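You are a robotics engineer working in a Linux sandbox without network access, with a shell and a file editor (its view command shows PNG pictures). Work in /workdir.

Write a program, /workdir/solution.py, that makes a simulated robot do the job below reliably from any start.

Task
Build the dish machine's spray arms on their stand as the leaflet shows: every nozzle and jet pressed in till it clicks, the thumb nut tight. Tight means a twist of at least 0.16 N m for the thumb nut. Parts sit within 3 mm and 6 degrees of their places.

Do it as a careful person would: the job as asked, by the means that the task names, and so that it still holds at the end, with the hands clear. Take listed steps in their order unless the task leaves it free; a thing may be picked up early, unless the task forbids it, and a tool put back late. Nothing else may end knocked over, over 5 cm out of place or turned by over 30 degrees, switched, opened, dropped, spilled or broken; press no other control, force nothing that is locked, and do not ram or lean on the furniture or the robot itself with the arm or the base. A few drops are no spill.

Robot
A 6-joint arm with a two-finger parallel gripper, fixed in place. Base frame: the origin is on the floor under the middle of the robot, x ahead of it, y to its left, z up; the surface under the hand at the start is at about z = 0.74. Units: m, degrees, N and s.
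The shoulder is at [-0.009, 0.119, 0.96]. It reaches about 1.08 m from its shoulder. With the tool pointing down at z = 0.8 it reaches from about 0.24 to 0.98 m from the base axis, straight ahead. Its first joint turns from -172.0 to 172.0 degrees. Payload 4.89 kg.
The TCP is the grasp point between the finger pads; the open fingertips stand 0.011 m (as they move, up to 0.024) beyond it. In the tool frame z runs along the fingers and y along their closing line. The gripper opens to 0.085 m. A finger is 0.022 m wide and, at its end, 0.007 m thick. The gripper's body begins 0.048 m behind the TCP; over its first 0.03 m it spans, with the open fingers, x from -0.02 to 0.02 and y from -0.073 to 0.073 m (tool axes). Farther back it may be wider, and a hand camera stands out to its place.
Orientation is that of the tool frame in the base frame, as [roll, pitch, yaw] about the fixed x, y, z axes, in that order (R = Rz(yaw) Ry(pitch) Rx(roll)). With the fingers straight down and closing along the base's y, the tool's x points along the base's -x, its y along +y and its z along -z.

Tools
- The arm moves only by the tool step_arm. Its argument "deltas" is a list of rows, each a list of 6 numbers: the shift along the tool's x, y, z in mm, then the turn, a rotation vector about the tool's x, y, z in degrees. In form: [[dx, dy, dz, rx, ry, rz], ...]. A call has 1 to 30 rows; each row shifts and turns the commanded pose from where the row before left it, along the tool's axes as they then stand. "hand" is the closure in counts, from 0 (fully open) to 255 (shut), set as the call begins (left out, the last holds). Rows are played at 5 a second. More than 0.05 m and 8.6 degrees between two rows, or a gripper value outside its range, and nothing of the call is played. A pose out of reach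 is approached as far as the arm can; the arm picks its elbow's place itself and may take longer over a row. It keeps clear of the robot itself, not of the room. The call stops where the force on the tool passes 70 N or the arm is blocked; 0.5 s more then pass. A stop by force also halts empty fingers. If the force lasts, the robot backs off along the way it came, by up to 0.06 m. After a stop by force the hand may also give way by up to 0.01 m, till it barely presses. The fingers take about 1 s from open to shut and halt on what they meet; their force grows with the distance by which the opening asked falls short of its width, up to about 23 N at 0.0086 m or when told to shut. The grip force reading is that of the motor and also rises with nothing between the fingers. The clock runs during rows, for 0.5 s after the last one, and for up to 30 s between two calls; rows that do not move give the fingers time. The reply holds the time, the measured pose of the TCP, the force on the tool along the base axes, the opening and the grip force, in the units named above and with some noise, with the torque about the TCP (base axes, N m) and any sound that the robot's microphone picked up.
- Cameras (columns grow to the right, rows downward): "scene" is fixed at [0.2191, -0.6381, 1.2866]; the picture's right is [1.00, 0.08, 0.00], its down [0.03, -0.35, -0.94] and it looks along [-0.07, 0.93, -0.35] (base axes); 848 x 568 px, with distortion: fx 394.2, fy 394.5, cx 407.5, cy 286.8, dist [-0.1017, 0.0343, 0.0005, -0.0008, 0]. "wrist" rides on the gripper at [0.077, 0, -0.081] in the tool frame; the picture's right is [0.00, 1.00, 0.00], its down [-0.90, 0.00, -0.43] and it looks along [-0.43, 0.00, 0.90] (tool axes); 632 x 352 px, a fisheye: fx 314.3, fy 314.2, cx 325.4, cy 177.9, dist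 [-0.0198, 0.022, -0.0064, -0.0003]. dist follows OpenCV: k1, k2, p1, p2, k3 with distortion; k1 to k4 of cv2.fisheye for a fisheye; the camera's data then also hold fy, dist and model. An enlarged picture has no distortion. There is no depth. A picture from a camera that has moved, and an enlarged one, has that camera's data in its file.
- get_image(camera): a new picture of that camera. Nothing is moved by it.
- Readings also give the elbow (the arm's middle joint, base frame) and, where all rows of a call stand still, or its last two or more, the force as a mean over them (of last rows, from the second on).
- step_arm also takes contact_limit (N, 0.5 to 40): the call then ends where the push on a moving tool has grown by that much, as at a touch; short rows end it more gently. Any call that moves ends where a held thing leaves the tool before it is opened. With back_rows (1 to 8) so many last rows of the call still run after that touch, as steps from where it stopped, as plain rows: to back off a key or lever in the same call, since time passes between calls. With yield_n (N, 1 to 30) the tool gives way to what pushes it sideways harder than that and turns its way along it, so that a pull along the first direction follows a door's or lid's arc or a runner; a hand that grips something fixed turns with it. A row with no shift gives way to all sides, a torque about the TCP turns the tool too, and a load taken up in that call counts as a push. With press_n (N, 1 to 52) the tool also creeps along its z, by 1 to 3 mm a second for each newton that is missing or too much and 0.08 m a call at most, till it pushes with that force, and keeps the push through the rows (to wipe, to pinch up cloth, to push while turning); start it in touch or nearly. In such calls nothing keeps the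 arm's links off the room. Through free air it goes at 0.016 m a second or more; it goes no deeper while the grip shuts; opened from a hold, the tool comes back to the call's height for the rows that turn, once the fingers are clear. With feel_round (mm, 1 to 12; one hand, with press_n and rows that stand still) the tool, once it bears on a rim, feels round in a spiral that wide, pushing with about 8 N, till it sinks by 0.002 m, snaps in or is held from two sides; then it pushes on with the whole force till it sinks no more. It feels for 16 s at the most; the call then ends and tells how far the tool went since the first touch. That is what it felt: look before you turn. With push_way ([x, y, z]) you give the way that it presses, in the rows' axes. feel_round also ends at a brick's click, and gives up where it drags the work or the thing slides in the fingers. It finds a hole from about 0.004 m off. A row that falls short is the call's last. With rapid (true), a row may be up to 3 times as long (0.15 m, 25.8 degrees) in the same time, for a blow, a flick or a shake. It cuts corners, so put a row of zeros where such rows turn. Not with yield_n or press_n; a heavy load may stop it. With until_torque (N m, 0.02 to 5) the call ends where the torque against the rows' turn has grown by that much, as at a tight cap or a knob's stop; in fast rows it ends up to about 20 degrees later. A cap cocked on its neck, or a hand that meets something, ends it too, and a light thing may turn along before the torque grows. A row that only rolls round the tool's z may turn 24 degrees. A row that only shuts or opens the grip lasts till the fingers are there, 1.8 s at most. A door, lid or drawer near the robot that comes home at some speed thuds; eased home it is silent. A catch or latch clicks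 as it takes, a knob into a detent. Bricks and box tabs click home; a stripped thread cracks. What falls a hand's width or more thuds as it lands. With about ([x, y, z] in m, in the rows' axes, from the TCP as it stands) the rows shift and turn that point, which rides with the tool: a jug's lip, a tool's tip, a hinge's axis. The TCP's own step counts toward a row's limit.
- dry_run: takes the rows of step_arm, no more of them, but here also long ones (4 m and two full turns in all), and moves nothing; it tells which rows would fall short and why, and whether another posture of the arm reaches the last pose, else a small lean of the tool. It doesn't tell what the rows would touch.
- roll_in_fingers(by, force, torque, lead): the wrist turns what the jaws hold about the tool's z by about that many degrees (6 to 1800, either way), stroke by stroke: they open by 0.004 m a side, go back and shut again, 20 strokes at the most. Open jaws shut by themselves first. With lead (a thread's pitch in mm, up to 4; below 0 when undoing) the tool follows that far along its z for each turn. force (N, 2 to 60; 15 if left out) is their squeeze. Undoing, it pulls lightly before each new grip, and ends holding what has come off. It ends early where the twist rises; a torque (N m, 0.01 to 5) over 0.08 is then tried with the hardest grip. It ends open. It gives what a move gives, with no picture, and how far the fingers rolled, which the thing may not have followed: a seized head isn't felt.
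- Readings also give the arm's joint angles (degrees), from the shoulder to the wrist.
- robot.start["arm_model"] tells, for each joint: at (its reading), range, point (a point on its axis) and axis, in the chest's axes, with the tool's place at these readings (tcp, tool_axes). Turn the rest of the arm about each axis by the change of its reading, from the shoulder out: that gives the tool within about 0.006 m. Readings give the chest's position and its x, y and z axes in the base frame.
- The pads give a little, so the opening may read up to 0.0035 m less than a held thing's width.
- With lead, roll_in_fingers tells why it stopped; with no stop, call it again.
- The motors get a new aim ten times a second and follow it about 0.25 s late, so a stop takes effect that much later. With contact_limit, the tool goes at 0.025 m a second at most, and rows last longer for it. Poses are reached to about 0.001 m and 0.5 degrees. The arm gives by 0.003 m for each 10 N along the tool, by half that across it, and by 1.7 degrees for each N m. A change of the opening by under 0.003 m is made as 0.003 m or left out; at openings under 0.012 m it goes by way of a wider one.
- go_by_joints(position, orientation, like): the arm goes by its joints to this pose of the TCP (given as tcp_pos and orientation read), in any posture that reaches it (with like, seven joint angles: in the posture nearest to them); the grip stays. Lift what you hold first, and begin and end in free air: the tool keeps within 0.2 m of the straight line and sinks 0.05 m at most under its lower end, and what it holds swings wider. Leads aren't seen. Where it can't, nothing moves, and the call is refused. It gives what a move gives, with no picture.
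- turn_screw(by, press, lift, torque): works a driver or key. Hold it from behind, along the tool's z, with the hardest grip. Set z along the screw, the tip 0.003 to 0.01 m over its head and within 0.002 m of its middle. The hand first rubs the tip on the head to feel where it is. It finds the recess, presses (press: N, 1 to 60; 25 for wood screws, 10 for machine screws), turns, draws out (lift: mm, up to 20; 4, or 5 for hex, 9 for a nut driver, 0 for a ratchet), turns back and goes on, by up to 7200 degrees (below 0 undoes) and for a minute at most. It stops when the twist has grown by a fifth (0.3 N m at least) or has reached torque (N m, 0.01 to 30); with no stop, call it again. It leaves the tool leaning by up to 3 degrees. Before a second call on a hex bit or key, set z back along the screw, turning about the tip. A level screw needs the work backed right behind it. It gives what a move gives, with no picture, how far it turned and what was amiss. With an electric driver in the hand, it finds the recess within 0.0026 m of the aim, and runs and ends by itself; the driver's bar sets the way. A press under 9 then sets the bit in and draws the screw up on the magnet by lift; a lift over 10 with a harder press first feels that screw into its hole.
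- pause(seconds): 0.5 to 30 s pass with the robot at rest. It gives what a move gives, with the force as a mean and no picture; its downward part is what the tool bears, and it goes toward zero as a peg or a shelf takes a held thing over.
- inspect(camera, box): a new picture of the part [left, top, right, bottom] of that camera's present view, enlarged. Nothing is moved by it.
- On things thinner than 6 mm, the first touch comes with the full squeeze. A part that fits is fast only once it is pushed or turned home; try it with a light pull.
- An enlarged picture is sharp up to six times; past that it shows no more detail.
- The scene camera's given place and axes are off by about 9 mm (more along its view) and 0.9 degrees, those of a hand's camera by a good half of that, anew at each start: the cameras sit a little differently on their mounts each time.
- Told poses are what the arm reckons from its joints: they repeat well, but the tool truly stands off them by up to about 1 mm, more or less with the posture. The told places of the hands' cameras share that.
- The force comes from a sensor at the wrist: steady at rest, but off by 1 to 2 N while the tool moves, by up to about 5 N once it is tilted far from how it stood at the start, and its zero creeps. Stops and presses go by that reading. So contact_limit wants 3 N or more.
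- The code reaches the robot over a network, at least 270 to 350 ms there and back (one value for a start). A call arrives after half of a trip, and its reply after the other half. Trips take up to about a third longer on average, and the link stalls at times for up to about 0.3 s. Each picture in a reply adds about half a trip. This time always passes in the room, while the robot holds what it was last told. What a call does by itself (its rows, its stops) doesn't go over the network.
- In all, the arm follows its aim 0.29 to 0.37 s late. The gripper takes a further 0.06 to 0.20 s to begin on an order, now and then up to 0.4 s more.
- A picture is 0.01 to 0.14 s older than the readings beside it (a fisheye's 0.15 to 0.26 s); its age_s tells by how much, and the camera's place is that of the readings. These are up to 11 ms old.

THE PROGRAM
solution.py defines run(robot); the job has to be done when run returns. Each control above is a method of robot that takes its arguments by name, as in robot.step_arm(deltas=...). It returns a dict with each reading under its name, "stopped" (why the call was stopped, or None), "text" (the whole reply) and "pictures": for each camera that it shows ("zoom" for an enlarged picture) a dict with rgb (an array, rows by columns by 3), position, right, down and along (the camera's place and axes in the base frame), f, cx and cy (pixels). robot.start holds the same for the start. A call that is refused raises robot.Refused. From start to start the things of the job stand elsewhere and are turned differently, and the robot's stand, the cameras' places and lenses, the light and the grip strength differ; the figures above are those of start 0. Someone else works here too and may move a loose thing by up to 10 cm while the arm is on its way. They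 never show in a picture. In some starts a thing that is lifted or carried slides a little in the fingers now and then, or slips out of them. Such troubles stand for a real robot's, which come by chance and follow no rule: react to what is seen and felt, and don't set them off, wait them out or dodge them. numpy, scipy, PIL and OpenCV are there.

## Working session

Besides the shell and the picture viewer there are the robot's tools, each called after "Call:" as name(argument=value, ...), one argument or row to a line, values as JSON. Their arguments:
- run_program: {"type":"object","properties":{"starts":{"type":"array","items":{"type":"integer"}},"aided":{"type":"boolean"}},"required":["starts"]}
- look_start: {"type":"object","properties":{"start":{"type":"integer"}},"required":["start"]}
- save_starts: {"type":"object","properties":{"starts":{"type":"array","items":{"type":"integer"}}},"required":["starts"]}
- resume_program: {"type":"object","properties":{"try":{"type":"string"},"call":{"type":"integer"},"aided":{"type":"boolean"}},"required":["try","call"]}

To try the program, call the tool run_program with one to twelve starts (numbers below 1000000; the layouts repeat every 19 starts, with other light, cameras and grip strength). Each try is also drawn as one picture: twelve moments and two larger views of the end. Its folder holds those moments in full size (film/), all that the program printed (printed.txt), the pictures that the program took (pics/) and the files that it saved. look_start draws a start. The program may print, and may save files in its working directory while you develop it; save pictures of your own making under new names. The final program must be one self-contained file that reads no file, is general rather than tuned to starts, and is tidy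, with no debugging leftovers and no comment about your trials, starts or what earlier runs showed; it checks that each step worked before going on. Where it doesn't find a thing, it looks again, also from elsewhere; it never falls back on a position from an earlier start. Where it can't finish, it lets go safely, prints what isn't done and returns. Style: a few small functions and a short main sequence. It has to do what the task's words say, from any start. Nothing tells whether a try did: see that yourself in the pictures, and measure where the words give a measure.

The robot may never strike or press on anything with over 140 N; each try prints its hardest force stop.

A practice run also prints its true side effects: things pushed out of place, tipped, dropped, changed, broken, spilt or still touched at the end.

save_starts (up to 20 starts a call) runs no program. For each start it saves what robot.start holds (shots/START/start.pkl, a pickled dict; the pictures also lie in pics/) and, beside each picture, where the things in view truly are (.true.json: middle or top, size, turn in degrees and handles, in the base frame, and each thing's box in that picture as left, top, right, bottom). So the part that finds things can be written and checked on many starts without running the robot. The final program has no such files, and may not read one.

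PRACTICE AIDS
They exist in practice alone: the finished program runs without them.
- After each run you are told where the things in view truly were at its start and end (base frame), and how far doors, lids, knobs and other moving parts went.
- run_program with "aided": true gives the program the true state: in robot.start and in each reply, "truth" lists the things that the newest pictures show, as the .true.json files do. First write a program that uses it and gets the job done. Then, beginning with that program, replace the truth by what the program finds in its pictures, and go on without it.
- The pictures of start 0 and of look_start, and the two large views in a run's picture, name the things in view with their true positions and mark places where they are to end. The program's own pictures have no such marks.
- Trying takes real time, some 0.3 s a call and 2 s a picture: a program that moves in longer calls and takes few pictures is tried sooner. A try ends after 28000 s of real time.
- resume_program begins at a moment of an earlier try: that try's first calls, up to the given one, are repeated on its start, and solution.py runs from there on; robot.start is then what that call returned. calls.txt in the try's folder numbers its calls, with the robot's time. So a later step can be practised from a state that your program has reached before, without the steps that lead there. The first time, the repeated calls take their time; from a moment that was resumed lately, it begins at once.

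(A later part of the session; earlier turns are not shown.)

```bash
cd /workdir && cat dev/src/40_arm.py dev/src/50_plan.py dev/src/55_grip.py
```

```text
# ---------------------------------------------------------------- the arm

class Kinematics:
    """Joint angles for tool poses, in the elbow-up posture that the arm starts in."""

    def __init__(self, start):
        model = start["arm_model"]
        points, axes, tcp = np.array(model["point"]) * 1000, np.array(model["axis"]), np.array(model["tcp"]) * 1000
        self.base = points[0] + np.array(start["chest position"]) * 1000
        self.offset = (points[5] - points[0]) @ axes[1]
        self.upper = np.linalg.norm(np.cross(points[3] - points[1], axes[1]))
        self.fore = np.linalg.norm(np.cross(points[4] - points[3], axes[1]))
        self.wrist, self.hand = (points[5] - tcp) @ axes[5], (tcp - points[5]) @ axes[6]
        self.ranges = np.delete(np.array(model["range"], float), 2, 0)
        self.ranges[0], self.ranges[2, 0], self.ranges[4] = (-104, 118), 14, (25, 155)

    def solve(self, T):
        """The joint angles (NaN out of reach) and points along the wrist and the forearm."""
        z = T[..., :3, 2]
        head = T[..., :3, 3] - self.hand * z - self.base
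        with np.errstate(invalid="ignore"):
            yaw = np.radians(heading_of(head)) - np.arcsin(self.offset / np.linalg.norm(head[..., :2], axis=-1))
            ahead = np.stack([np.cos(yaw), np.sin(yaw), 0 * yaw], -1)
            left = np.cross(Z, ahead)
            link = unit(np.cross(z, left))
            knuckle = head - self.wrist * link
            out, up = dot(knuckle, ahead), knuckle[..., 2]
            elbow = np.arccos((out ** 2 + up ** 2 - self.upper ** 2 - self.fore ** 2) / (2 * self.upper * self.fore))
        shoulder = np.arctan2(out, up) - np.arctan2(self.fore * np.sin(elbow), self.upper + self.fore * np.cos(elbow))
        pitch = shoulder + elbow + np.arctan2(link[..., 2], dot(link, ahead))
        roll = np.arctan2(dot(np.cross(T[..., :3, 0], link), z), -dot(link, T[..., :3, 0]))
        joints = np.degrees(np.stack([yaw, shoulder, elbow, pitch, np.arccos(dot(z, left)), roll], -1))
        bend = self.upper * (np.sin(shoulder)[..., None] * ahead + np.cos(shoulder)[..., None] * Z)
        inner = knuckle - self.offset * left
        links = [head + 60 * z, head, knuckle, knuckle - 65 * left, inner, 0.75 * inner + 0.25 * bend,
                 0.5 * (inner + bend)]
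        return joints, np.nan_to_num(np.stack(links, -2)) + self.base

    def slack(self, joints):
        """The degrees left to the nearest end of a joint's range; negative out of reach."""
        room = np.minimum(joints - self.ranges[:, 0], self.ranges[:, 1] - joints).min(-1)
        return np.nan_to_num(room, nan=-1.0)

    @staticmethod
    def rotation(joints):
        yaw, shoulder, elbow, pitch, side, roll = np.moveaxis(joints, -1, 0)
        return (turn(Z, yaw) @ turn(Y, shoulder + elbow - pitch) @ turn(X, 90 - side)
                @ np.diag([-1.0, 1, -1]) @ turn(Z, roll))


def rows_through(poses):
    """The shifts and turns, each in the tool's own axes, that lead from each pose to the next."""
    steps = inverse(poses[:-1]) @ poses[1:]
    return np.c_[steps[:, :3, 3], Rotation.from_matrix(steps[:, :3, :3]).as_rotvec(degrees=True)]


class Arm:
    """Moves the tool to poses and keeps the newest readings."""

    def __init__(self, robot):
        self.robot, self.reading, self.heard = robot, robot.start, []
        self.kinematics = Kinematics(robot.start)
        self.camera = Camera(robot.start, self.pose)
        self.aim = self.pose

    @property
    def pose(self):
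        rotation = Rotation.from_euler("xyz", self.reading["orientation"], degrees=True).as_matrix()
        return pose(np.array(self.reading["tcp_pos"]) * 1000, rotation)

    @property
    def joints(self):
        return np.delete(self.reading["joint angles"], 2)

    @property
    def opening(self):
        return float(np.clip(self.reading["gripper_width"] * 1000, 0, FULL_OPENING))

    def call(self, control, **arguments):
        """Runs one control of the robot; returns why it stopped early, if it did."""
        try:
            self.reading = getattr(self.robot, control)(**arguments)
        except self.robot.Refused as refusal:
            raise Trouble(f"{control} was refused: {refusal}") from refusal
        self.heard += re.findall(r"heard: (.*)", self.reading["text"])
        self.aim = self.pose
        return self.reading["stopped"]

    def follow(self, poses, opening=None, **options):
        """Plays one row for each pose; returns why it stopped early, if it did."""
        rows = rows_through(np.array([self.aim, *poses])).tolist()
        if opening is not None:
            options["hand"] = int(round(255 * max(1 - opening / FULL_OPENING, 0)))
        for first in range(0, len(rows), 30):
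            stopped = self.call("step_arm", deltas=rows[first:first + 30], **options)
            if stopped:
                return stopped
        self.aim = poses[-1]
        return None

    def line(self, start, goal, stride=40.0):
        """Poses from start to goal: the TCP goes straight, or round the base, and the joints turn the tool evenly."""
        first, last = self.kinematics.solve(np.array([start, goal]))[0]
        if np.isnan([first, last]).any():
            raise OutOfReach("a pose is out of reach")
        nearest = min(distance_out(start[:3, 3]), distance_out(goal[:3, 3]), EASY_REACH)

        def divided(count):
            places = np.linspace(start[:3, 3], goal[:3, 3], count + 1)
            places[:, :2] *= np.maximum(nearest / distance_out(places), 1)[:, None]
            return pose(places, self.kinematics.rotation(np.linspace(first, last, count + 1)))

        trial = divided(12)
        steps = rows_through(trial) * [1, 1, 1, 5, 5, 5]
        longest = np.linalg.norm(steps.reshape(-1, 3), axis=1).max()
        return list(divided(int(12 * longest / stride) + 1)[1:])

    def land(self, poses, opening=None):
        """Follows poses through free air and ends with a short row, as that is tracked most closely."""
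        start, goal = self.aim, poses[-1]
        stopped = self.follow([*poses[:-1], shifted(goal, 3 * Z), goal, goal], opening)
        if stopped:
            raise Trouble(f"the arm was {stopped}")
        if np.linalg.norm(self.pose[:3, 3] - goal[:3, 3]) > 8:
            reached = np.argmin([np.linalg.norm(T - self.pose) for T in poses])
            self.aim = self.pose
            self.follow(self.line(self.aim, [start, *poses][max(reached - 1, 0)]))
            raise OutOfReach("the arm fell short of a pose")
        self.aim = between(goal, self.pose, 0.5)

    def move(self, goal, opening=None):
        self.land(self.line(self.aim, goal), opening)

    def descend(self, goal, limit=6):
        """Lowers the tool to the goal by feel; returns by how many mm it ends above it."""
        count = int(np.linalg.norm(goal[:3, 3] - self.aim[:3, 3]) / 4) + 1
        self.follow([between(self.aim, goal, (i + 1) / count) for i in range(count)], contact_limit=limit)
        return self.pose[2, 3] - goal[2, 3]

    def push(self, force, poses=None, **options):
        """Pushes straight down, standing still or through the poses."""
        down = self.aim[:3, :3].T @ -Z
        self.follow(poses or [self.aim] * 6, press_n=force, push_way=down.tolist(), **options)

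    def lift(self, height, opening=None):
        """Goes straight up from wherever the arm was last sent, which after a push is below where it is."""
        count = int(height / 20) + 1
        self.follow([shifted(self.aim, height * min((i + 1) / count, 1) * Z) for i in range(count + 1)], opening)
        self.aim = self.pose

    def set_opening(self, opening):
        self.follow([self.aim] * (2 + int(abs(opening - self.opening) / 17)), opening)

    def picture(self, target, half_width):
        frame = self.camera.box_around(self.pose, target, half_width)
        return View(self.robot.inspect(camera="wrist", box=frame)["pictures"]["zoom"], self.camera, self.opening)


# ---------------------------------------------------------------- planning

LINK_RADIUS = 50
BODY_SKIN = skin(BODY_BOXES, 13)
HOVER = 45
STEEPEST_LEAN = 72


@lru_cache
def finger_skin(opening, shut, spacing):
    return skin(finger_boxes(opening, shut), spacing)


def hand_skin(opening):
    return np.vstack([BODY_SKIN, finger_skin(round(opening), 0, 13)])


def in_batches(measure, tools):
    return np.concatenate([np.zeros(0)] + [measure(tools[i:i + 300].astype(np.float32))
                                           for i in range(0, len(tools), 300)])


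def lean_of(tools):
    return angle_between(tools[..., :3, 2], -Z)


def turn_between(tools, other):
    traces = np.sum(tools[..., :3, :3] * other[:3, :3], axis=(-1, -2))
    return np.degrees(np.arccos(np.clip((traces - 1) / 2, -1, 1)))


def drawn_in(tool, most):
    """The pose shifted by at most that much toward a distance from the base at which the arm moves freely."""
    place = tool[:3, 3]
    return shifted(tool, unit(place * [1, 1, 0]) * np.clip(EASY_REACH - distance_out(place), -most, most))


class Planner:
    """Judges tool poses against what is known of the bench."""

    def __init__(self, kinematics, bench):
        self.kinematics, self.bench = kinematics, bench

    def slack(self, tools):
        """The degrees left in the joints' ranges; negative out of reach or near the robot's own column."""
        joints, links = self.kinematics.solve(tools)
        apart = np.linalg.norm(links[..., :4, :2] - self.kinematics.base[:2], axis=-1).min(-1) > 230
        return np.where(apart, self.kinematics.slack(joints), -1.0)

    def strain(self, tools, headroom):
        """A cost for poses that are awkward there or that much higher up; infinite out of reach."""
        slack = np.minimum(self.slack(tools), self.slack(shifted(tools, headroom * Z)))
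        cost = np.maximum(20 - slack, 0) / 4 + np.maximum(lean_of(tools) - 45, 0) / 8
        return np.where((slack > 3) & (lean_of(tools) < STEEPEST_LEAN), cost, np.inf)

    def rise(self, tools, points, relief, margin):
        """How far each pose must rise for the arm's links and these points of the tool to keep a margin."""
        def measure(batch):
            links = relief.gap(self.kinematics.solve(batch)[1], LINK_RADIUS + margin) - LINK_RADIUS
            return margin - np.minimum(relief.gap(apply(batch, points), margin), links)
        return in_batches(measure, tools)

    def airspace(self):
        """The relief to travel over: nowhere lower than a loose part that may have been put there."""
        relief = self.bench.relief(self.bench.things)
        relief.heights = np.maximum(relief.heights, self.bench.level + 28)
        return relief

    def way(self, line, points):
        """Lifts a close-set line of poses over what is under it; returns the poses to play."""
        line = np.array(line)
        needed = line[:, 2, 3] + np.maximum(self.rise(line, points, self.airspace(), 14), 0)
        steps = np.abs(np.subtract.outer(np.arange(len(line)), np.arange(len(line))))
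        lifted = line.copy()
        lifted[:, 2, 3] = (needed - 12 * np.maximum(steps - 2, 0)).max(1)
        if np.isnan(self.kinematics.solve(lifted)[0]).any():
            raise OutOfReach("the way is out of reach")
        end = shifted(line[-1], (needed[-1] - line[-1, 2, 3]) * Z)
        poses = [line[0]]
        for target in [lifted[0], *lifted[:-1:2], lifted[-1], lifted[-1], end]:
            count = int(np.linalg.norm(target[:3, 3] - poses[-1][:3, 3]) / 46) + 1
            poses += [between(poses[-1], target, (i + 1) / count) for i in range(count)]
        return poses[1:]

    def viewpoint(self, target, distance, slant, camera, joints, eyes):
        """A clear pose that shows the target at about that slant, and not as from the camera's recent places."""
        headings, leans, gazes = grid(np.arange(-150, 151, 30), (-25, -10, 5, 20, 35), (3, 14, 25))
        headings = headings + heading_of(target)
        rays = aimed(target, headings, leans + gazes)[:, :3, 2]
        tools = aimed(target - distance * rays, headings, leans) @ pose(-camera.on_tool[:3, 3])
        relief = self.airspace()
        clear = (self.slack(tools) > 8) & (self.rise(tools, hand_skin(FULL_OPENING), relief, 14) <= 0)
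        if not clear.any():
            raise Trouble("there is no clear viewpoint")
        sight = target - np.arange(56, 160, 8)[:, None] * rays[:, None]
        effort = np.abs(self.kinematics.solve(tools)[0] - joints).max(1)
        cost = np.abs(np.abs(leans + gazes) - slant) + effort / 8 + 40 * (relief.gap(sight, 14) < 0)
        cost += sum(10 * np.exp(-(angle_between(rays, target - eye) / 22) ** 2) for eye in eyes)
        return tools[np.argmin(np.where(clear, cost, np.inf))]


class Site:
    """The surroundings of a place where the fingers have to work."""

    def __init__(self, planner, things, around):
        self.planner, self.coarse = planner, planner.bench.relief(things)
        self.fine = planner.bench.relief(things, around)

    def finger_rise(self, tools, opening, shut, margin):
        points = finger_skin(opening, shut, 4)
        return 1.0 - in_batches(lambda batch: self.fine.gap(apply(batch, points), margin), tools)

    def body_rise(self, tools, margin=8):
        return self.planner.rise(tools, BODY_SKIN, self.coarse, margin)


class Berth(Site):
    """A place for a part, with the poses that the part may take there."""

    def __init__(self, planner, things, kind, poses, headroom=HOVER, short=(1, 6), steepest=STEEPEST_LEAN, blind=3):
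        """short: how far above the place the hand may have to stop, by the plan and at the worst.

        blind: the cost of having the camera on the low side, from where it sees the place edge on.
        """
        super().__init__(planner, things, apply(poses[0], kind.middle))
        self.kind, self.poses, self.headroom = kind, poses, headroom
        self.short, self.steepest, self.blind = short, steepest, blind

    def tools(self, held):
        """The tool poses that put a part so held in the berth. A round part may be taken to face any way."""
        if self.kind.faces != 2:
            held = held @ spun(heading_of(held[1, :3]) - 90)
        tools = self.poses @ inverse(held)
        return tools[lean_of(tools) < self.steepest]

    def best(self, held, near=None):
        """The cost of the best of those tool poses, that pose, and how far above it the hand has to stop.

        With near, the pose of a hand that already holds the part, less is asked of the fit.
        """
        tools, planning = self.tools(held), near is None
        tools = tools[lean_of(tools) < self.steepest - 3 * planning]
        camera_low = tools[:, 2, 0] < -0.3
        cost = self.planner.strain(tools, self.headroom) + np.where(camera_low, self.blind if planning else 3, 0)
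        tools, cost = tools[np.isfinite(cost)], cost[np.isfinite(cost)]
        if not len(tools):
            return np.inf, None, 0
        width = np.ptp(apply(held, np.vstack(self.kind.solids))[:, 1]).round()
        short, roomy = (np.maximum(self.finger_rise(tools, width + 8, width, margin), 0) for margin in (1.5, 4))
        cost += short / 2 + 3 * (roomy > short) + (0 if planning else turn_between(tools, near) / 30)
        cost += 2 * (self.body_rise(tools, 12) > short)
        cost[(short > self.short[not planning]) | (self.body_rise(tools, 8 if planning else 4) > short)] = np.inf
        return cost.min(), tools[cost.argmin()], short[cost.argmin()]


def pad_cover(kind, held):
    """The mm of a part's side that lie between the pads, for each of its poses in the tool's frame."""
    along = np.arange(-84, 85, 6) if kind in ARMS else [0]
    x, z = grid(along, np.arange(kind.band[0] + 0.25, kind.band[1], 0.5))
    points = apply(held, np.c_[x, 0 * x, z]).reshape(len(held), len(along), len(z) // len(along), 3)
    inside = (np.abs(points[..., 0]) < PAD_HALF - 1) & (points[..., 2] < fingertip(kind.width) - 0.5)
    return inside.sum(-1).max(-1) / 2


def upward(tools):
    """The steepest way up along the pads."""
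    return unit(Z - tools[:, 2:3, 1] * tools[:, :3, 1])


def side_grips(thing):
    """Tool poses that pinch a part's sides from every direction and reach as deep as is of use."""
    kind, up = thing.kind, thing.pose[2, :3]
    length = kind.band[1] - kind.band[0]
    if thing.lies:
        spins, shifts, depth = heading_of(up) + np.array([0, 180]), np.arange(-24, 25, 1.5), kind.width / 2
    else:
        spins = np.arange(0, 360, 360 / kind.faces) if kind.faces else heading_of(up) + np.arange(0, 360, 15)
        shifts, depth = np.arange(-2, 3) * 4, min(length, 16) - length / 2
    spin, slant, shift = grid(spins, np.arange(-180, 180, 7.5), np.arange(-60, 61, 10) if kind in ARMS else shifts)
    return reaching(thing.pose @ aimed(kind.middle, spin, slant), shift, depth, kind.width)


def rough_grips(thing, width):
    """Tool poses that close on a part of that width from any side, however it then turns in the fingers."""
    heading, roll, lean, shift = grid(heading_of(thing.axis) + np.arange(3.75, 360, 7.5), (-10, 0, 10),
                                      np.arange(-52.5, 53, 7.5), (-6, 0, 6))
    tools = pose(thing.centre, turn(Z, heading) @ turn(X, roll)) @ aimed((0, 0, 0), 0, lean)
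    return reaching(tools, shift, thing.kind.width / 2, width)


def reaching(tools, shift, depth, width):
    """Shifts tool poses level along the pads, and sets the fingertips that deep under the TCP's place."""
    tools = shifted(tools, shift[:, None] * np.cross(tools[:, :3, 1], upward(tools)) - depth * upward(tools))
    return tools[lean_of(tools) < 55] @ pose(-fingertip(width) * Z)


def rough_cost(thing, tools):
    """Prefers grips that have the part's centre well inside the pads."""
    centre = apply(inverse(tools), thing.centre)
    inset = np.minimum(PAD_HALF - np.abs(centre[:, 0]), fingertip(thing.kind.width) - centre[:, 2])
    return np.where(inset > 2, 9 + np.maximum(7 - inset, 0) + 10 * np.abs(tools[:, 2, 1]), np.inf)


def side_cost(thing, tools):
    """Prefers grips that cover much of the part near its middle, with the camera looking along its axis."""
    kind, held = thing.kind, inverse(tools) @ thing.pose
    cover, middle = pad_cover(kind, held), apply(held, kind.middle)
    cost = np.maximum(min(kind.band[1] - kind.band[0] - 3, 12) - cover, 0) + 2 * np.maximum(6 - cover, 0)
    cost += np.abs(middle[:, 0]) / 8
    if kind in PLUGS:
        corners = apply(inverse(held), box((-PAD_HALF, PAD_HALF), (0,), (fingertip(kind.width),)))
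        cost += np.maximum(kind.band[0] - corners[..., 2].min(1) - 2, 0) / 2
    else:
        slant = np.degrees(np.arctan2(held[:, 0, 2], np.abs(held[:, 2, 2])))
        cost += np.abs(slant - (0 if kind is NUT else 30)) / 8
    return np.where(cover >= 3.5, cost, np.inf)


@dataclass
class Grip:
    tool: np.ndarray
    opening: float
    cost: float
    rough: bool = False


def clear_grips(planner, things, thing, rough=False):
    """The grips on a part that touch nothing else, best first."""
    site, grips = Site(planner, [other for other in things if other is not thing], thing.middle), []
    site.coarse, shut = planner.bench.relief(things), thing.kind.width
    site.fine.heights = np.maximum(site.fine.heights, thing.bottom)
    width = round(2 * np.linalg.norm(np.vstack(thing.solids) - thing.centre, axis=1).max()) if rough else shut
    poses = rough_grips(thing, width) if rough else side_grips(thing)
    poses = poses[np.isfinite(planner.strain(poses, HOVER))]
    for room, margin, penalty in ((2, 2, 0), (1, 1, 3)) if rough else ((5, 3, 0), (3, 1.5, 3)):
        opening = width + 2 * room
        rise = site.finger_rise(poses, opening, shut, margin)
        tools = shifted(poses, upward(poses) * (np.maximum(rise, 0) / upward(poses)[:, 2])[:, None])[rise < 25]
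        cost = (rough_cost if rough else side_cost)(thing, tools) + planner.strain(tools, HOVER) + penalty
        tools, cost = tools[np.isfinite(cost)], cost[np.isfinite(cost)]
        clear = site.body_rise(tools, 4 if penalty else 8) <= 0
        clear &= site.finger_rise(tools, opening, shut, margin) < 0.3
        grips += [Grip(tool, opening, value, rough) for tool, value in zip(tools[clear], cost[clear])]
    return sorted(grips, key=lambda grip: grip.cost)


def choose_grip(grips, thing, berth):
    """The best of the grips with which the part can also be put in the berth; None if there is none."""
    best, least = None, np.inf
    for grip in islice((grip for grip in grips if len(berth.tools(inverse(grip.tool) @ thing.pose))), 200):
        if grip.cost < least - 1:
            cost = grip.cost + berth.best(inverse(grip.tool) @ thing.pose)[0]
            if cost < least:
                best, least = replace(grip, cost=cost), cost
    return best


def seats(bench, kind):
    """The poses in which the things of one kind are to end."""
    carrier = PLUGS.get(kind, kind)
    base = bench.stand @ flat_pose(carrier.seat * Z, 90 if carrier is RINSE_ARM else 0)
    if kind not in PLUGS:
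        return [base]
    return [base @ pose((x, 0, kind.seat - carrier.seat)) for x in sorted(carrier.holes, key=abs)]


def built_before(bench, kind):
    """The things that will be on the stand when the turn of this kind comes."""
    return [Thing(earlier, seat, True) for earlier in ORDER[:ORDER.index(kind)] for seat in seats(bench, earlier)]


def seat_berth(planner, things, kind, seat):
    poses = seat @ spun(np.arange(0, 360, 180 if kind in ARMS else 15))
    if kind in PLUGS:
        return Berth(planner, things, kind, poses, short=(5, 6.5), blind=np.inf)
    if kind is SLEEVE:
        poses = np.vstack([poses, poses @ pose(kind.height * Z, turn(X, 180))])
    return Berth(planner, things, kind, poses, SPINDLE.height - kind.seat + HOVER, steepest=9 if kind is NUT else 53)


def spare_berths(planner, things, thing):
    """Free places on the bench, best first, where a part can be laid so that it is then easy to grip."""
    bench, kind = planner.bench, thing.kind
    lying = kind in PLUGS or (kind is SLEEVE and thing.lies)
    rests = pose(Z * kind.width / 2, turn(Y, 90) @ turn(Z, [0, 180])) if lying else pose(kind.middle)[None]
    rests = spun(np.arange(0, 360, 20))[:, None] @ rests @ pose(-kind.middle)
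    relief = bench.relief(things + built_before(bench, NUT))
    relief.heights[bench.bare == 0] += 2
    spots = bench.patch.points(np.argwhere(bench.bare[::6, ::6])[:, ::-1] * 6, bench.level)
    cost = np.linalg.norm(spots - thing.middle, axis=1) / 100 + np.abs(np.linalg.norm(spots[:, :2], axis=1) - 660) / 50
    cost += sum(2 * (relief.near(spots, margin) > bench.level + 1) for margin in (56, 72, 96))
    cost += np.maximum(-50 - heading_of(spots), 0) / 3
    cost[relief.near(spots, 40) > bench.level + 1] = np.inf
    for _ in range(12):
        spot = spots[cost.argmin()]
        if np.isinf(cost.min()):
            return
        cost[np.linalg.norm(spots - spot, axis=1) < 70] = np.inf
        poses = shifted(rests, spot).reshape(-1, 4, 4)
        later = poses[:, None] @ aimed(kind.middle, [0, 180], -50 if lying else -30) @ pose(-fingertip(kind.width) * Z)
        later = later[np.arange(len(poses)), lean_of(later).argmin(1)]
        easy = (planner.strain(later, HOVER) < 1) & (planner.rise(shifted(later, 12 * Z), BODY_SKIN, relief, 14) <= 0)
        easy &= relief.near(apply(poses, skin(kind.solids, 10)), 24).max(1) < bench.level + 1
        if easy.any():
            yield Berth(planner, things, kind, poses[easy], short=(4, 30))
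```

```bash
cd /workdir && cat dev/src/60_job.py
```

```text
# ---------------------------------------------------------------- looking around

class Worker:
    """The arm at the bench: it knows what is there and what it holds, and finds its own way."""

    def __init__(self, robot):
        self.arm, self.rng = Arm(robot), np.random.default_rng(0)
        self.bench = self.planner = self.held = None
        self.eyes = deque(maxlen=4)

    def travel(self, goal, opening=None):
        """Goes to the goal, or to the lowest pose above it that is well clear of everything.

        Where the straight way is out of reach, it goes by way of the arm's easy middle range.
        """
        points = [hand_skin(max(self.arm.opening, opening or 0))]
        if self.held:
            points.append(apply(self.held.pose, skin(self.held.kind.solids, 10)))
        for pull in (0, 60, 150, 300):
            start = self.arm.aim
            stops = [start, drawn_in(start, pull), drawn_in(goal, pull), goal] if pull else [start, goal]
            with suppress(OutOfReach):
                legs = [self.arm.line(first, last, stride=20) for first, last in zip(stops, stops[1:])]
                return self.arm.land(self.planner.way([start, *chain(*legs)], np.vstack(points)), opening)
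        raise OutOfReach("no clear way is within reach")

    def holds(self):
        return self.held is not None and self.arm.opening > 4

    def check_hold(self, by_its_sides=False):
        if not self.holds():
            raise Trouble(f"the {self.held.kind.name} is not in the fingers")
        if by_its_sides and not -4.5 < self.arm.opening - self.held.kind.width < 2.5:
            raise Trouble(f"the {self.held.kind.name} is not held by its sides")

    def view(self, target, distance, half_width, slant):
        """A picture of a place from a clear viewpoint."""
        arm = self.arm
        tool = self.planner.viewpoint(target, distance, slant, arm.camera, arm.joints, self.eyes)
        self.eyes.append(apply(tool, arm.camera.on_tool[:3, 3]))
        self.travel(tool, FULL_OPENING)
        return arm.picture(target, half_width)

    def look(self, target, distance=240, half_width=110, slant=12):
        """Takes a picture of a place and notes the small parts that it shows."""
        view = self.view(target, distance, half_width, slant)
        self.bench.update(view)
        return view


def high_pose(heading):
    """A pose well above the bench from which the camera looks out along a heading."""
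    return aimed(turn(Z, heading) @ X * 540 + Z * (BENCH_LEVEL + 400), heading, 12)


def from_above(arm, heading, radii, half_width):
    """Pictures of places along a heading, taken from high up; none if the arm cannot turn that far."""
    try:
        arm.move(high_pose(heading), FULL_OPENING)
    except Trouble:
        return []
    return [arm.picture(turn(Z, heading) @ X * radius + Z * BENCH_LEVEL, half_width) for radius in radii]


def stand_sightings(arm):
    """Where the stand seems to be, going by a picture from where the hand is and then by more from elsewhere."""
    views = [arm.picture(apply(arm.pose, 350 * Z), 450)]
    ahead = heading_of(arm.pose[:3, 3])
    for heading in (None, 0, 40, -40, 75, -75):
        if heading is not None:
            views += from_above(arm, heading + ahead / 4, [600], 500)
        arm.camera.balance(views)
        arm.camera.error = np.eye(4)
        stand = find_large(views[-1:], STAND, [], Patch(views[-1].tool[:3, 3], 700, 4), BENCH_LEVEL)
        if stand:
            yield stand


def touch_level(arm, stand):
    """The height of the bench, from a light touch on the tip of the spindle."""
    tip = apply(stand.pose, Z * (SPINDLE.height + fingertip(0)))
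    arm.move(aimed(tip + 60 * Z, heading_of(tip), 0), 0)
    arm.move(shifted(arm.aim, -45 * Z))
    short = arm.descend(shifted(arm.aim, -25 * Z), limit=4)
    level = arm.pose[2, 3] - fingertip(0) - SPINDLE.height
    arm.lift(80)
    if short < 3:
        raise Trouble("the spindle is not where the pictures put it")
    return level


def calibrate(arm, stand):
    """Views the stand from several sides and solves for its pose and the camera's mount together."""
    target, views = stand.pose[:3, 3] + 30 * Z, []
    for heading, lean, gaze, distance in ((140, 0, 18, 330), (70, -15, 5, 300), (0, 25, 5, 350),
                                          (-140, -10, 10, 330), (-70, 10, 20, 330), (0, -20, 25, 290)):
        heading += heading_of(target)
        eye = target - distance * aimed(target, heading, lean + gaze)[:3, 2]
        with suppress(OutOfReach):
            arm.move(aimed(eye, heading, lean) @ pose(-arm.camera.on_tool[:3, 3]), FULL_OPENING)
            views.append(arm.picture(target, 190))
    if len(views) < 3:
        raise Trouble("the stand is out of reach")
    hidden, heading = [view.hand for view in views], heading_of(stand.pose[:3, 0])
    stand.pose, support = fit(views, STAND, flat_pose([*stand.pose[:2, 3], BENCH_LEVEL], heading), (15, 2, 0.1, 3),
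                              (24, 20, 16, 12, 12, 8, 5, 3, 2), hidden, calibrate=True)
    if support < 0.5:
        raise Trouble("the stand could not be measured")
    guess = flat_pose([*stand.pose[:2, 3], touch_level(arm, stand)], heading_of(stand.pose[:3, 0]))
    stand.pose, _ = fit(views, STAND, guess, (2, 0.01, 0.002, 1), (3, 2, 2, 1, 1), hidden, calibrate=True)
    return views


def find_stand(arm):
    """The stand, borne out by close views and a touch, and those views."""
    for stand in stand_sightings(arm):
        with suppress(Trouble):
            return stand, calibrate(arm, stand)
    raise Trouble("the stand was not found")


def sweep(worker, views=()):
    """Maps the whole bench from above."""
    bench, views = worker.bench, list(views)
    headings = heading_of(bench.stand[:3, 3]) + np.arange(-2, 3) * 26 + worker.rng.uniform(-6, 6)
    worker.travel(high_pose(heading_of(worker.arm.pose[:3, 3])), FULL_OPENING)
    for heading in headings:
        views += from_above(worker.arm, heading, (520, 860), 290)
    bench.chart(views)
    for view in views:
        bench.update(view)


def look_closer(worker):
    """Takes a close picture of every part that has only been glimpsed, and drops those that do not bear it out."""
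    bench = worker.bench
    for _ in range(40):
        glimpsed = [thing for thing in bench.loose(*SMALL) if not thing.is_sure]
        if not glimpsed:
            break
        thing = min(glimpsed, key=lambda thing: np.linalg.norm(thing.middle - worker.arm.pose[:3, 3]))
        for slant in (25 if thing.kind is SLEEVE else 12, 35):
            if thing in bench.things and not thing.is_sure:
                with suppress(Trouble):
                    worker.look(thing.middle, slant=slant)
        if thing in bench.things and not thing.is_sure:
            bench.things.remove(thing)
    for kind in DRAB:
        for thing in sorted(bench.loose(kind), key=lambda thing: thing.quality)[:-1]:
            bench.things.remove(thing)


def search(worker, kind, thorough):
    """Looks for missing parts of one kind: where one was last seen, from above and, if thorough, all over."""
    bench = worker.bench
    last = np.r_[bench.last_seen.get(kind, bench.stand[:3, 3])[:2], bench.level + 10]
    spots = bench.patch.points(np.argwhere(bench.top[10::45, 10::45])[:, ::-1] * 45 + 10, bench.level + 10)
    spots = sorted(spots, key=lambda spot: np.linalg.norm(spot - last)) if thorough else []
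    looks = [(last, 330, 190, slant) for slant in (15, 40, 40, 40)] + [None] + [(spot, 280, 150, 30) for spot in spots]
    for look in [None] * 3 if kind in ARMS else looks:
        if len(bench.loose(kind)) >= bench.lacking(kind):
            break
        with suppress(Trouble):
            worker.look(*look) if look else sweep(worker)
        look_closer(worker)
    bench.last_seen.pop(kind, None)


def take_stock(worker):
    """Looks for the parts that have gone missing since the last time."""
    look_closer(worker)
    for kind in list(worker.bench.last_seen):
        search(worker, kind, thorough=False)


def survey(worker):
    """Finds the stand, calibrates the camera on it, maps the bench and finds the parts."""
    stand, views = find_stand(worker.arm)
    worker.bench = Bench(stand)
    worker.planner = Planner(worker.arm.kinematics, worker.bench)
    sweep(worker, views)
    look_closer(worker)
    for kind in ORDER:
        search(worker, kind, thorough=True)


def measure_arm(worker, thing):
    """Measures an arm from two sides, where it was or near there; returns it, or None if it does not show."""
    bench, others = worker.bench, worker.bench.others(thing)
    views = [worker.look(thing.middle, 370, 270, slant) for slant in (35, 12)]
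    hidden = [view.cover(others, thing.middle[2]) for view in views]
    T, support = fit(views, thing.kind, thing.pose, (4, 1, 0.5, 2), (6, 4, 2.5), hidden)
    found = find_arm(views, thing.kind, others, Patch(thing.middle, 340, 3), bench.level)
    if found and found.quality > support - 0.1:
        T, support = found.pose, found.quality
    if support < 0.6:
        return None
    thing.pose, thing.view, thing.quality = T, views[-1], support
    return thing


def measure_small(worker, thing):
    """Measures the part of that kind that is at about that place from two sides; None if they do not agree."""
    bench, kind, views, guesses = worker.bench, thing.kind, [], []
    for slant in (45, 22 if kind is SLEEVE else 10):
        views.append(worker.look(thing.middle, 220, 90, slant))
        thing = bench.nearest(kind, thing.middle, 25)
        if not thing:
            return None
        guesses.append(thing.pose)
    middles = apply(np.array(guesses), kind.middle)
    guesses.append(shifted(thing.pose, crossing([view.pose[:3, 3] for view in views], middles) - thing.middle))
    hidden = [view.cover(bench.others(thing), thing.middle[2]) for view in views]
    T, quality = best_fit(fit_small(views, kind, guess, (3, 2, 12, 10), (5, 3, 2, 1.2), hidden) for guess in guesses)
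    if quality < 0.55:
        return None
    thing.pose, thing.view, thing.quality = T, views[-1], quality
    return thing


def examine(worker, thing):
    """Looks closely at a part before it is gripped; returns it as it is now."""
    for _ in range(3):
        with suppress(Trouble):
            found = (measure_arm if thing.kind in ARMS else measure_small)(worker, thing)
            if found:
                found.tries = thing.tries + 1
                return found
        if thing not in worker.bench.things:
            break
    else:
        worker.bench.forget(thing)
    if thing.kind in DRAB:
        worker.bench.phantoms.append(thing)
    raise Trouble(f"the {thing.kind.name} is no longer there")
```

```bash
cd /workdir && cat dev/src/70_handle.py
```

```text
# ---------------------------------------------------------------- handling one part

THREAD_LEAD = 1.5
NUT_TORQUE = 0.3


def measure_again(worker, thing):
    """Measures a part in a picture from where the hand is, together with the last view of it."""
    kind, others = thing.kind, worker.bench.others(thing)
    views = [thing.view, worker.arm.picture(thing.middle, 170 if kind in ARMS else 45)]
    hidden = [view.cover(others, thing.middle[2]) for view in views]
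    doubt = (2, 0.1, 0.05, 1) if kind in ARMS else (2, 0.5, 1 if kind is NUT else 3, 4)
    in_sight = kind in ARMS or likeness(views[1], kind, thing.pose, False, hidden[1])[1] > 0.3
    if in_sight and fit(views[1:], kind, thing.pose, doubt, (3, 2, 1.2), hidden[1:])[1] < 0.35:
        raise Trouble(f"the {kind.name} is not where it was")
    thing.pose, _ = fit(views, kind, thing.pose, doubt, (3, 2, 1.2, 1), hidden)


def fit_in_hand(view, held):
    """The pose of a held part in the tool's frame and its quality: as before, unless a slide explains it better."""
    kind, width = held.kind, held.kind.width - 1
    hidden = view.mask([apply(view.tool, solid) for solid in finger_boxes(width, width)])

    def refit(slide, tilt, doubt):
        middle = held.middle + slide * unit(X + 0.76 * Z)
        guess = view.tool @ pose(middle, turn(Y, tilt)) @ shifted(held.pose, -held.middle)
        T, quality = fit([view], kind.in_hand, guess, doubt, (4, 3, 2, 1.2, 0.8), [hidden], view.tool[:3, 1])
        return inverse(view.tool) @ T, quality

    T, quality = refit(0, 0, (0.4, 1, 0.5, 0.1))
    moved = np.linalg.norm(apply(T, kind.middle) - held.middle) > 1.6
    if quality > 0.8 and not moved:
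        return T, quality
    slid = max((refit(slide, tilt, (3, 1, 1, 5)) for slide, tilt in product((0, -6, 6), (0, -15, 15))),
               key=lambda result: round(result[1], 2))
    return slid if slid[1] > quality + (-0.02 if moved else 0.1) else (T, quality)


def measure_in_hand(worker):
    """Finds how the part sits between the fingers; returns the picture."""
    arm, held, kind = worker.arm, worker.held, worker.held.kind
    worker.check_hold(by_its_sides=True)
    view = arm.picture(apply(arm.pose, held.middle), 120 if kind in ARMS else 45)
    T, held.quality = fit_in_hand(view, held)
    if held.quality < 0.4:
        raise Trouble(f"the {kind.name} does not sit well in the fingers")
    held.pose = T
    return view


def take(worker, thing, grip):
    """Grips a part that has just been examined, and lifts it."""
    arm, kind = worker.arm, thing.kind
    worker.travel(shifted(grip.tool, HOVER * Z), FULL_OPENING)
    planned = thing.middle, inverse(thing.pose) @ grip.tool
    measure_again(worker, thing)
    tool = shifted(grip.tool, thing.middle - planned[0]) if grip.rough else thing.pose @ planned[1]
    worker.travel(shifted(tool, 25 * Z), grip.opening)
    if arm.descend(tool) > 3:
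        raise Trouble(f"the fingers met something over the {kind.name}")
    arm.set_opening(0)
    held = inverse(arm.pose) @ thing.pose
    worker.held = Thing(kind, shifted(held, -apply(held, kind.middle)[1] * Y))
    worker.bench.forget(thing)
    worker.check_hold()
    arm.lift(30)
    worker.check_hold(by_its_sides=not grip.rough)
    if kind in ARMS:
        measure_in_hand(worker)


def aim_for(worker, berth):
    """The tool pose that puts the held part in the berth, and how far above it the hand has to stop."""
    cost, tool, short = berth.best(worker.held.pose, near=worker.arm.pose)
    if np.isinf(cost):
        raise Trouble(f"the {berth.kind.name} cannot be put down the way it is held")
    return tool, short


def let_go(worker):
    """Opens the fingers a little and lifts them clear."""
    worker.arm.set_opening(worker.arm.opening + 9)
    worker.held = None
    worker.arm.lift(30)


def lay_down(worker, berth):
    """Sets the held part down on the bench by feel, and notes where it is then."""
    arm = worker.arm
    worker.travel(aim_for(worker, berth)[0])
    with suppress(Trouble):
        measure_in_hand(worker)
    worker.check_hold()
    tool, short = aim_for(worker, berth)
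    worker.travel(tool)
    if not 1.5 < arm.descend(shifted(tool, -10 * Z), limit=4) < short + 24:
        raise Trouble(f"the bench was not felt under the {berth.kind.name}")
    worker.check_hold()
    worker.bench.things.append(Thing(berth.kind, tool @ worker.held.pose))
    let_go(worker)


def hole_shift(worker, view, kind, seat):
    """How far the picture shows an arm's hole to be from its place in the plan."""
    carrier = worker.bench.of(PLUGS[kind])[0]
    hidden = view.cover(worker.bench.others(carrier) + [Thing(kind, view.tool @ worker.held.pose)], carrier.top)
    T, support = fit([view], carrier.kind, carrier.pose, (1.5, 1, 0.02, 0.5), (3, 2, 1.2, 1), [hidden])
    return (T @ inverse(carrier.pose) @ seat - seat)[:3, 3] * [1, 1, 0] * (support > 0.4)


def likeliest_offset(misses):
    """Where a hole most probably is, given the offsets at which it was not."""
    cells = np.stack(grid(np.linspace(-4, 4, 33), np.linspace(-4, 4, 33), [0]), 1)
    chance = np.exp(-dot(cells, cells) / 2.5)
    for miss in misses:
        chance *= 1 - 0.9 * np.exp(-(np.linalg.norm((cells - miss)[:, :2], axis=1) / 0.9) ** 4)
    return cells[chance.argmax()]


def sink(arm, goal, enough):
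    """Lowers the tool as long as it gains depth, giving way to chamfers; returns the mm that are left."""
    left = arm.descend(goal, limit=4)
    for _ in range(12):
        if left < min(enough, 1):
            break
        before, left = left, arm.descend(shifted(arm.aim, (goal - arm.aim)[2, 3] * Z), limit=5)
        if before - left < 0.35:
            break
    return left


def work_in(worker, tool, enough):
    """Lowers the held part toward a pose, and tries beside it where it sticks; True if it gets low enough."""
    arm, goal, misses, lowest = worker.arm, tool, [], np.inf
    while len(misses) < 12:
        left = sink(arm, goal, enough)
        worker.check_hold()
        if left < enough:
            return True
        if left < lowest - 4:
            lowest, misses = left, []
        enough = min(enough, left - 1.2)
        misses.append((arm.pose - tool)[:3, 3])
        if worker.held.kind in ARMS and left < 18:
            spindle, angle = worker.bench.stand[:3, 3], 0.7 * ((len(misses) + 1) // 2) * (-1) ** len(misses)
            goal = pose(spindle, turn(Z, angle)) @ shifted(tool, -spindle)
        else:
            goal = shifted(tool, likeliest_offset(misses))
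        arm.land([shifted(arm.aim, 4 * Z), shifted(goal, (left + 2.5) * Z)])
    return False


def insert(worker, berth):
    """Puts the held part over its seat and lowers it there."""
    arm, kind = worker.arm, berth.kind
    entry = kind.band[0] if kind in PLUGS else SPINDLE.height - kind.seat
    for _ in range(4):
        worker.travel(shifted(aim_for(worker, berth)[0], (entry + 20) * Z))
        view = measure_in_hand(worker)
        tool, short = aim_for(worker, berth)
        if turn_between(tool, arm.pose) > 10:
            continue
        if kind in PLUGS:
            tool = shifted(tool, hole_shift(worker, view, kind, berth.poses[0]))
        arm.move(shifted(tool, (entry + 4) * Z))
        depth = max(short, 2) if kind in PLUGS else short - 1
        enough = entry - 1.8 if kind in PLUGS else entry - 3.5 if kind is NUT else short + 4
        if work_in(worker, shifted(tool, depth * Z), enough - depth):
            return let_go(worker)
        arm.lift(max(tool[2, 3] + entry + 20 - arm.pose[2, 3], 20))
    raise Trouble(f"the {kind.name} would not go in")


def height_over_seat(worker, kind, seat):
    """Looks for a part on a seat; returns how many mm above home it is, or None if there is none."""
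    bench, middle = worker.bench, apply(seat, kind.middle)
    doubt = (0.7, 3, 4, 25) if kind in PLUGS else (0.3, 3, 0.5, 0.5) if kind in ARMS else (0.5, 3, 1, 25)
    for _ in range(2):
        view = worker.view(middle, *((330, 200) if kind in ARMS else (200, 50)), slant=40)
        hidden, results = view.cover([thing for thing in bench.things if thing.kind is not kind or thing.seated],
                                     middle[2] + 3), []
        for height in (0, 4, 8, 12):
            T, quality = fit([view], kind, shifted(seat, height * Z), doubt, (3, 2, 1.2), [hidden])
            if kind.tint:
                quality *= likeness(view, kind, T, blobs(view, kind, hidden), hidden)[0]
            results.append((quality * (np.linalg.norm((T - seat)[:2, 3]) < 3), (T - seat)[2, 3]))
        quality, height = max(results)
        if quality > 0.4:
            return height
    bench.update(view)
    return None


def reach_from_above(worker, place, opening, headings):
    """Brings the hand, pointing straight down, over a place on the stand; returns the pose to go down to."""
    tools = aimed(place + fingertip(opening) * Z, headings, 0)
    site = Site(worker.planner, worker.bench.things, place)
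    cost = worker.planner.strain(tools, HOVER) + turn_between(tools, worker.arm.pose) / 60
    cost[np.maximum(site.finger_rise(tools, opening, opening, 3), site.body_rise(tools)) > 0] = np.inf
    if np.isinf(cost.min()):
        raise Trouble("there is no room for the hand")
    worker.travel(tools[cost.argmin()], opening)
    return tools[cost.argmin()]


def press_home(worker, kind, seat):
    """Pushes a nozzle or jet with the shut fingertips until it has clicked."""
    arm = worker.arm
    tool = reach_from_above(worker, apply(seat, kind.height * Z), 0, np.arange(0, 360, 15))
    arm.heard.clear()
    if not -1.5 < arm.descend(shifted(tool, -3 * Z), limit=4) - 3 < kind.band[0] + 1:
        raise Trouble(f"no {kind.name} stands in the hole")
    for force in (20, 28, 38):
        arm.push(force)
        home = arm.pose[2, 3] - tool[2, 3] < 1.8
        if home and arm.heard:
            break
    arm.lift(50)
    if not home:
        raise Trouble(f"the {kind.name} did not click home")


def tighten(worker, seat, height):
    """Screws the nut down until it takes the torque, and sees that it is down then."""
    arm = worker.arm
    tool = reach_from_above(worker, apply(seat, (height + 4) * Z), NUT.width + 12, np.arange(0, 360, 15))
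    if arm.descend(tool) > 3:
        raise Trouble("the fingers met something over the thumb nut")
    tight = any("torque" in (arm.call("roll_in_fingers", by=1800, force=15, torque=NUT_TORQUE, lead=THREAD_LEAD) or "")
                for _ in range(4))
    arm.lift(50)
    height = height_over_seat(worker, NUT, seat)
    if not tight or height is None or height > 3.5:
        raise Trouble("the thumb nut is not tight on its seat")


# ---------------------------------------------------------------- the job

def set_aside(worker, thing):
    """Moves a part that has just been examined to a free place where it is easy to grip; False if it is hemmed in."""
    planner, bench = worker.planner, worker.bench
    for rough in (False,) if thing.kind in ARMS else (False, True):
        grips = clear_grips(planner, bench.things, thing, rough)
        for berth in spare_berths(planner, bench.others(thing), thing) if grips else ():
            grip = choose_grip(grips, thing, berth)
            if grip:
                take(worker, thing, grip)
                lay_down(worker, berth)
                return True
    return False


def bring_into_the_open(worker, thing):
    """Sets a part aside or, if it is hemmed in, one of its neighbours."""
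    if set_aside(worker, thing):
        return
    distances = {other: np.linalg.norm(other.middle - thing.middle) for other in worker.bench.loose(*SMALL)}
    for other in sorted(distances, key=distances.get):
        if 0 < distances[other] < 80 and set_aside(worker, examine(worker, other)):
            return
    raise Trouble(f"there is no room to grip the {thing.kind.name}")


def put_away(worker):
    """Lays the held part on a free place or, failing that, lowers it where it is and opens the fingers."""
    arm, bench, planner = worker.arm, worker.bench, worker.planner
    for berth in spare_berths(planner, bench.things, Thing(worker.held.kind, arm.pose @ worker.held.pose)):
        with suppress(Trouble):
            return lay_down(worker, berth)
        if not worker.holds():
            return
    rise = planner.rise(arm.aim[None], BODY_SKIN, bench.relief(bench.things), 8)[0]
    arm.descend(shifted(arm.aim, min(rise, 0) * Z), limit=4)
    arm.set_opening(arm.opening + 9)
    arm.lift(30)


def recover(worker, trouble):
    """After a step has failed: gets the hand clear and empty, and notes where a lost part may be."""
    arm = worker.arm
    print(f"Setback: {trouble}.")
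    if worker.planner.slack(shifted(arm.aim, 35 * Z)) > 3:
        arm.lift(30)
    if worker.holds():
        put_away(worker)
    if worker.held:
        worker.bench.last_seen[worker.held.kind], worker.held = apply(arm.pose, worker.held.middle), None


def is_in_the_way(worker, thing):
    """Whether a part lies badly, or would be hard to see or to grip once the things before it are on the stand."""
    bench = worker.bench
    built = built_before(bench, thing.kind)
    if thing.middle[2] > bench.level + 45 or (thing.kind is NUT and angle_between(thing.axis, Z) > 4):
        return True
    if bench.relief(built).near(thing.middle, 110) < bench.level + 40:
        return False
    grips = clear_grips(worker.planner, bench.of(STAND, SPINDLE, BOARD, LEAFLET) + built, thing)
    return not grips or grips[0].cost > 6 or bench.relief(built).near(thing.middle, 24) > bench.level + 40


def clear_the_stand(worker):
    """Moves the parts aside that the arms would come to lie over."""
    for _ in range(24):
        waiting = [thing for thing in worker.bench.loose(*SMALL) if thing.tries < 3 and is_in_the_way(worker, thing)]
        if not waiting:
            return
        try:
            bring_into_the_open(worker, examine(worker, min(waiting, key=lambda thing: thing.tries)))
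        except Trouble as trouble:
            recover(worker, trouble)
            take_stock(worker)


def deliver(worker, kind, seat):
    """Brings a loose part to the seat, by way of a better place if its grip is poor or has failed twice."""
    planner, bench = worker.planner, worker.bench

    def plan(thing):
        berth = seat_berth(planner, bench.others(thing), kind, seat)
        return berth, choose_grip(clear_grips(planner, bench.things, thing), thing, berth)

    for patience in (9, 12, 20):
        if not bench.loose(kind):
            search(worker, kind, thorough=True)
        if not bench.loose(kind):
            raise Missing(f"no loose {kind.name} was found")
        thing = min(bench.loose(kind), key=lambda thing: getattr(plan(thing)[1], "cost", 30) + 10 * thing.tries)
        thing = examine(worker, thing)
        berth, grip = plan(thing)
        if grip and grip.cost < patience and thing.tries % 3:
            take(worker, thing, grip)
            return insert(worker, berth)
        bring_into_the_open(worker, thing)
    raise Trouble(f"the {kind.name} could not be brought to its place")


def make_fast(worker, kind, seat, height):
    """Finishes a part that is that many mm above its seat."""
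    if height is None:
        raise Trouble(f"the {kind.name} is not on its seat")
    if kind in PLUGS:
        press_home(worker, kind, seat)
    elif kind is NUT:
        tighten(worker, seat, height)
    elif height > 4:
        raise Trouble(f"the {kind.name} is not down on its seat")


def install(worker, kind, seat):
    """Seats one part and makes it fast, checking each step and trying again where one fails."""
    stuck = searches = 0
    for attempt in range(12):
        try:
            height = height_over_seat(worker, kind, seat) if attempt else None
            stuck = 0 if height is None else stuck + 1
            if stuck > 2 and kind in PLUGS:
                worker.bench.add(Thing(kind, shifted(seat, height * Z)))
                height = None
            if height is None:
                if attempt % 4 == 3:
                    sweep(worker)
                take_stock(worker)
                clear_the_stand(worker)
                deliver(worker, kind, seat)
                height = height_over_seat(worker, kind, seat)
            make_fast(worker, kind, seat, height)
            return worker.bench.add(Thing(kind, seat, seated=True))
        except Trouble as trouble:
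            recover(worker, trouble)
            searches += isinstance(trouble, Missing)
            if searches == 3:
                break
    raise Trouble(f"the {kind.name} could not be fitted")


def stand_clear(worker):
    """Takes the hand up and away from the work."""
    with suppress(Trouble):
        if worker.bench:
            worker.travel(high_pose(heading_of(worker.arm.pose[:3, 3])))


def run(robot):
    worker = Worker(robot)
    try:
        survey(worker)
        for kind in ORDER:
            for seat in seats(worker.bench, kind):
                install(worker, kind, seat)
        print("The spray arms are built.")
    except Trouble as trouble:
        left = [kind.name for kind in ORDER if not worker.bench or worker.bench.lacking(kind)]
        print(f"Stopped, as {trouble}. Not done: {', '.join(left)}.")
    stand_clear(worker)
```

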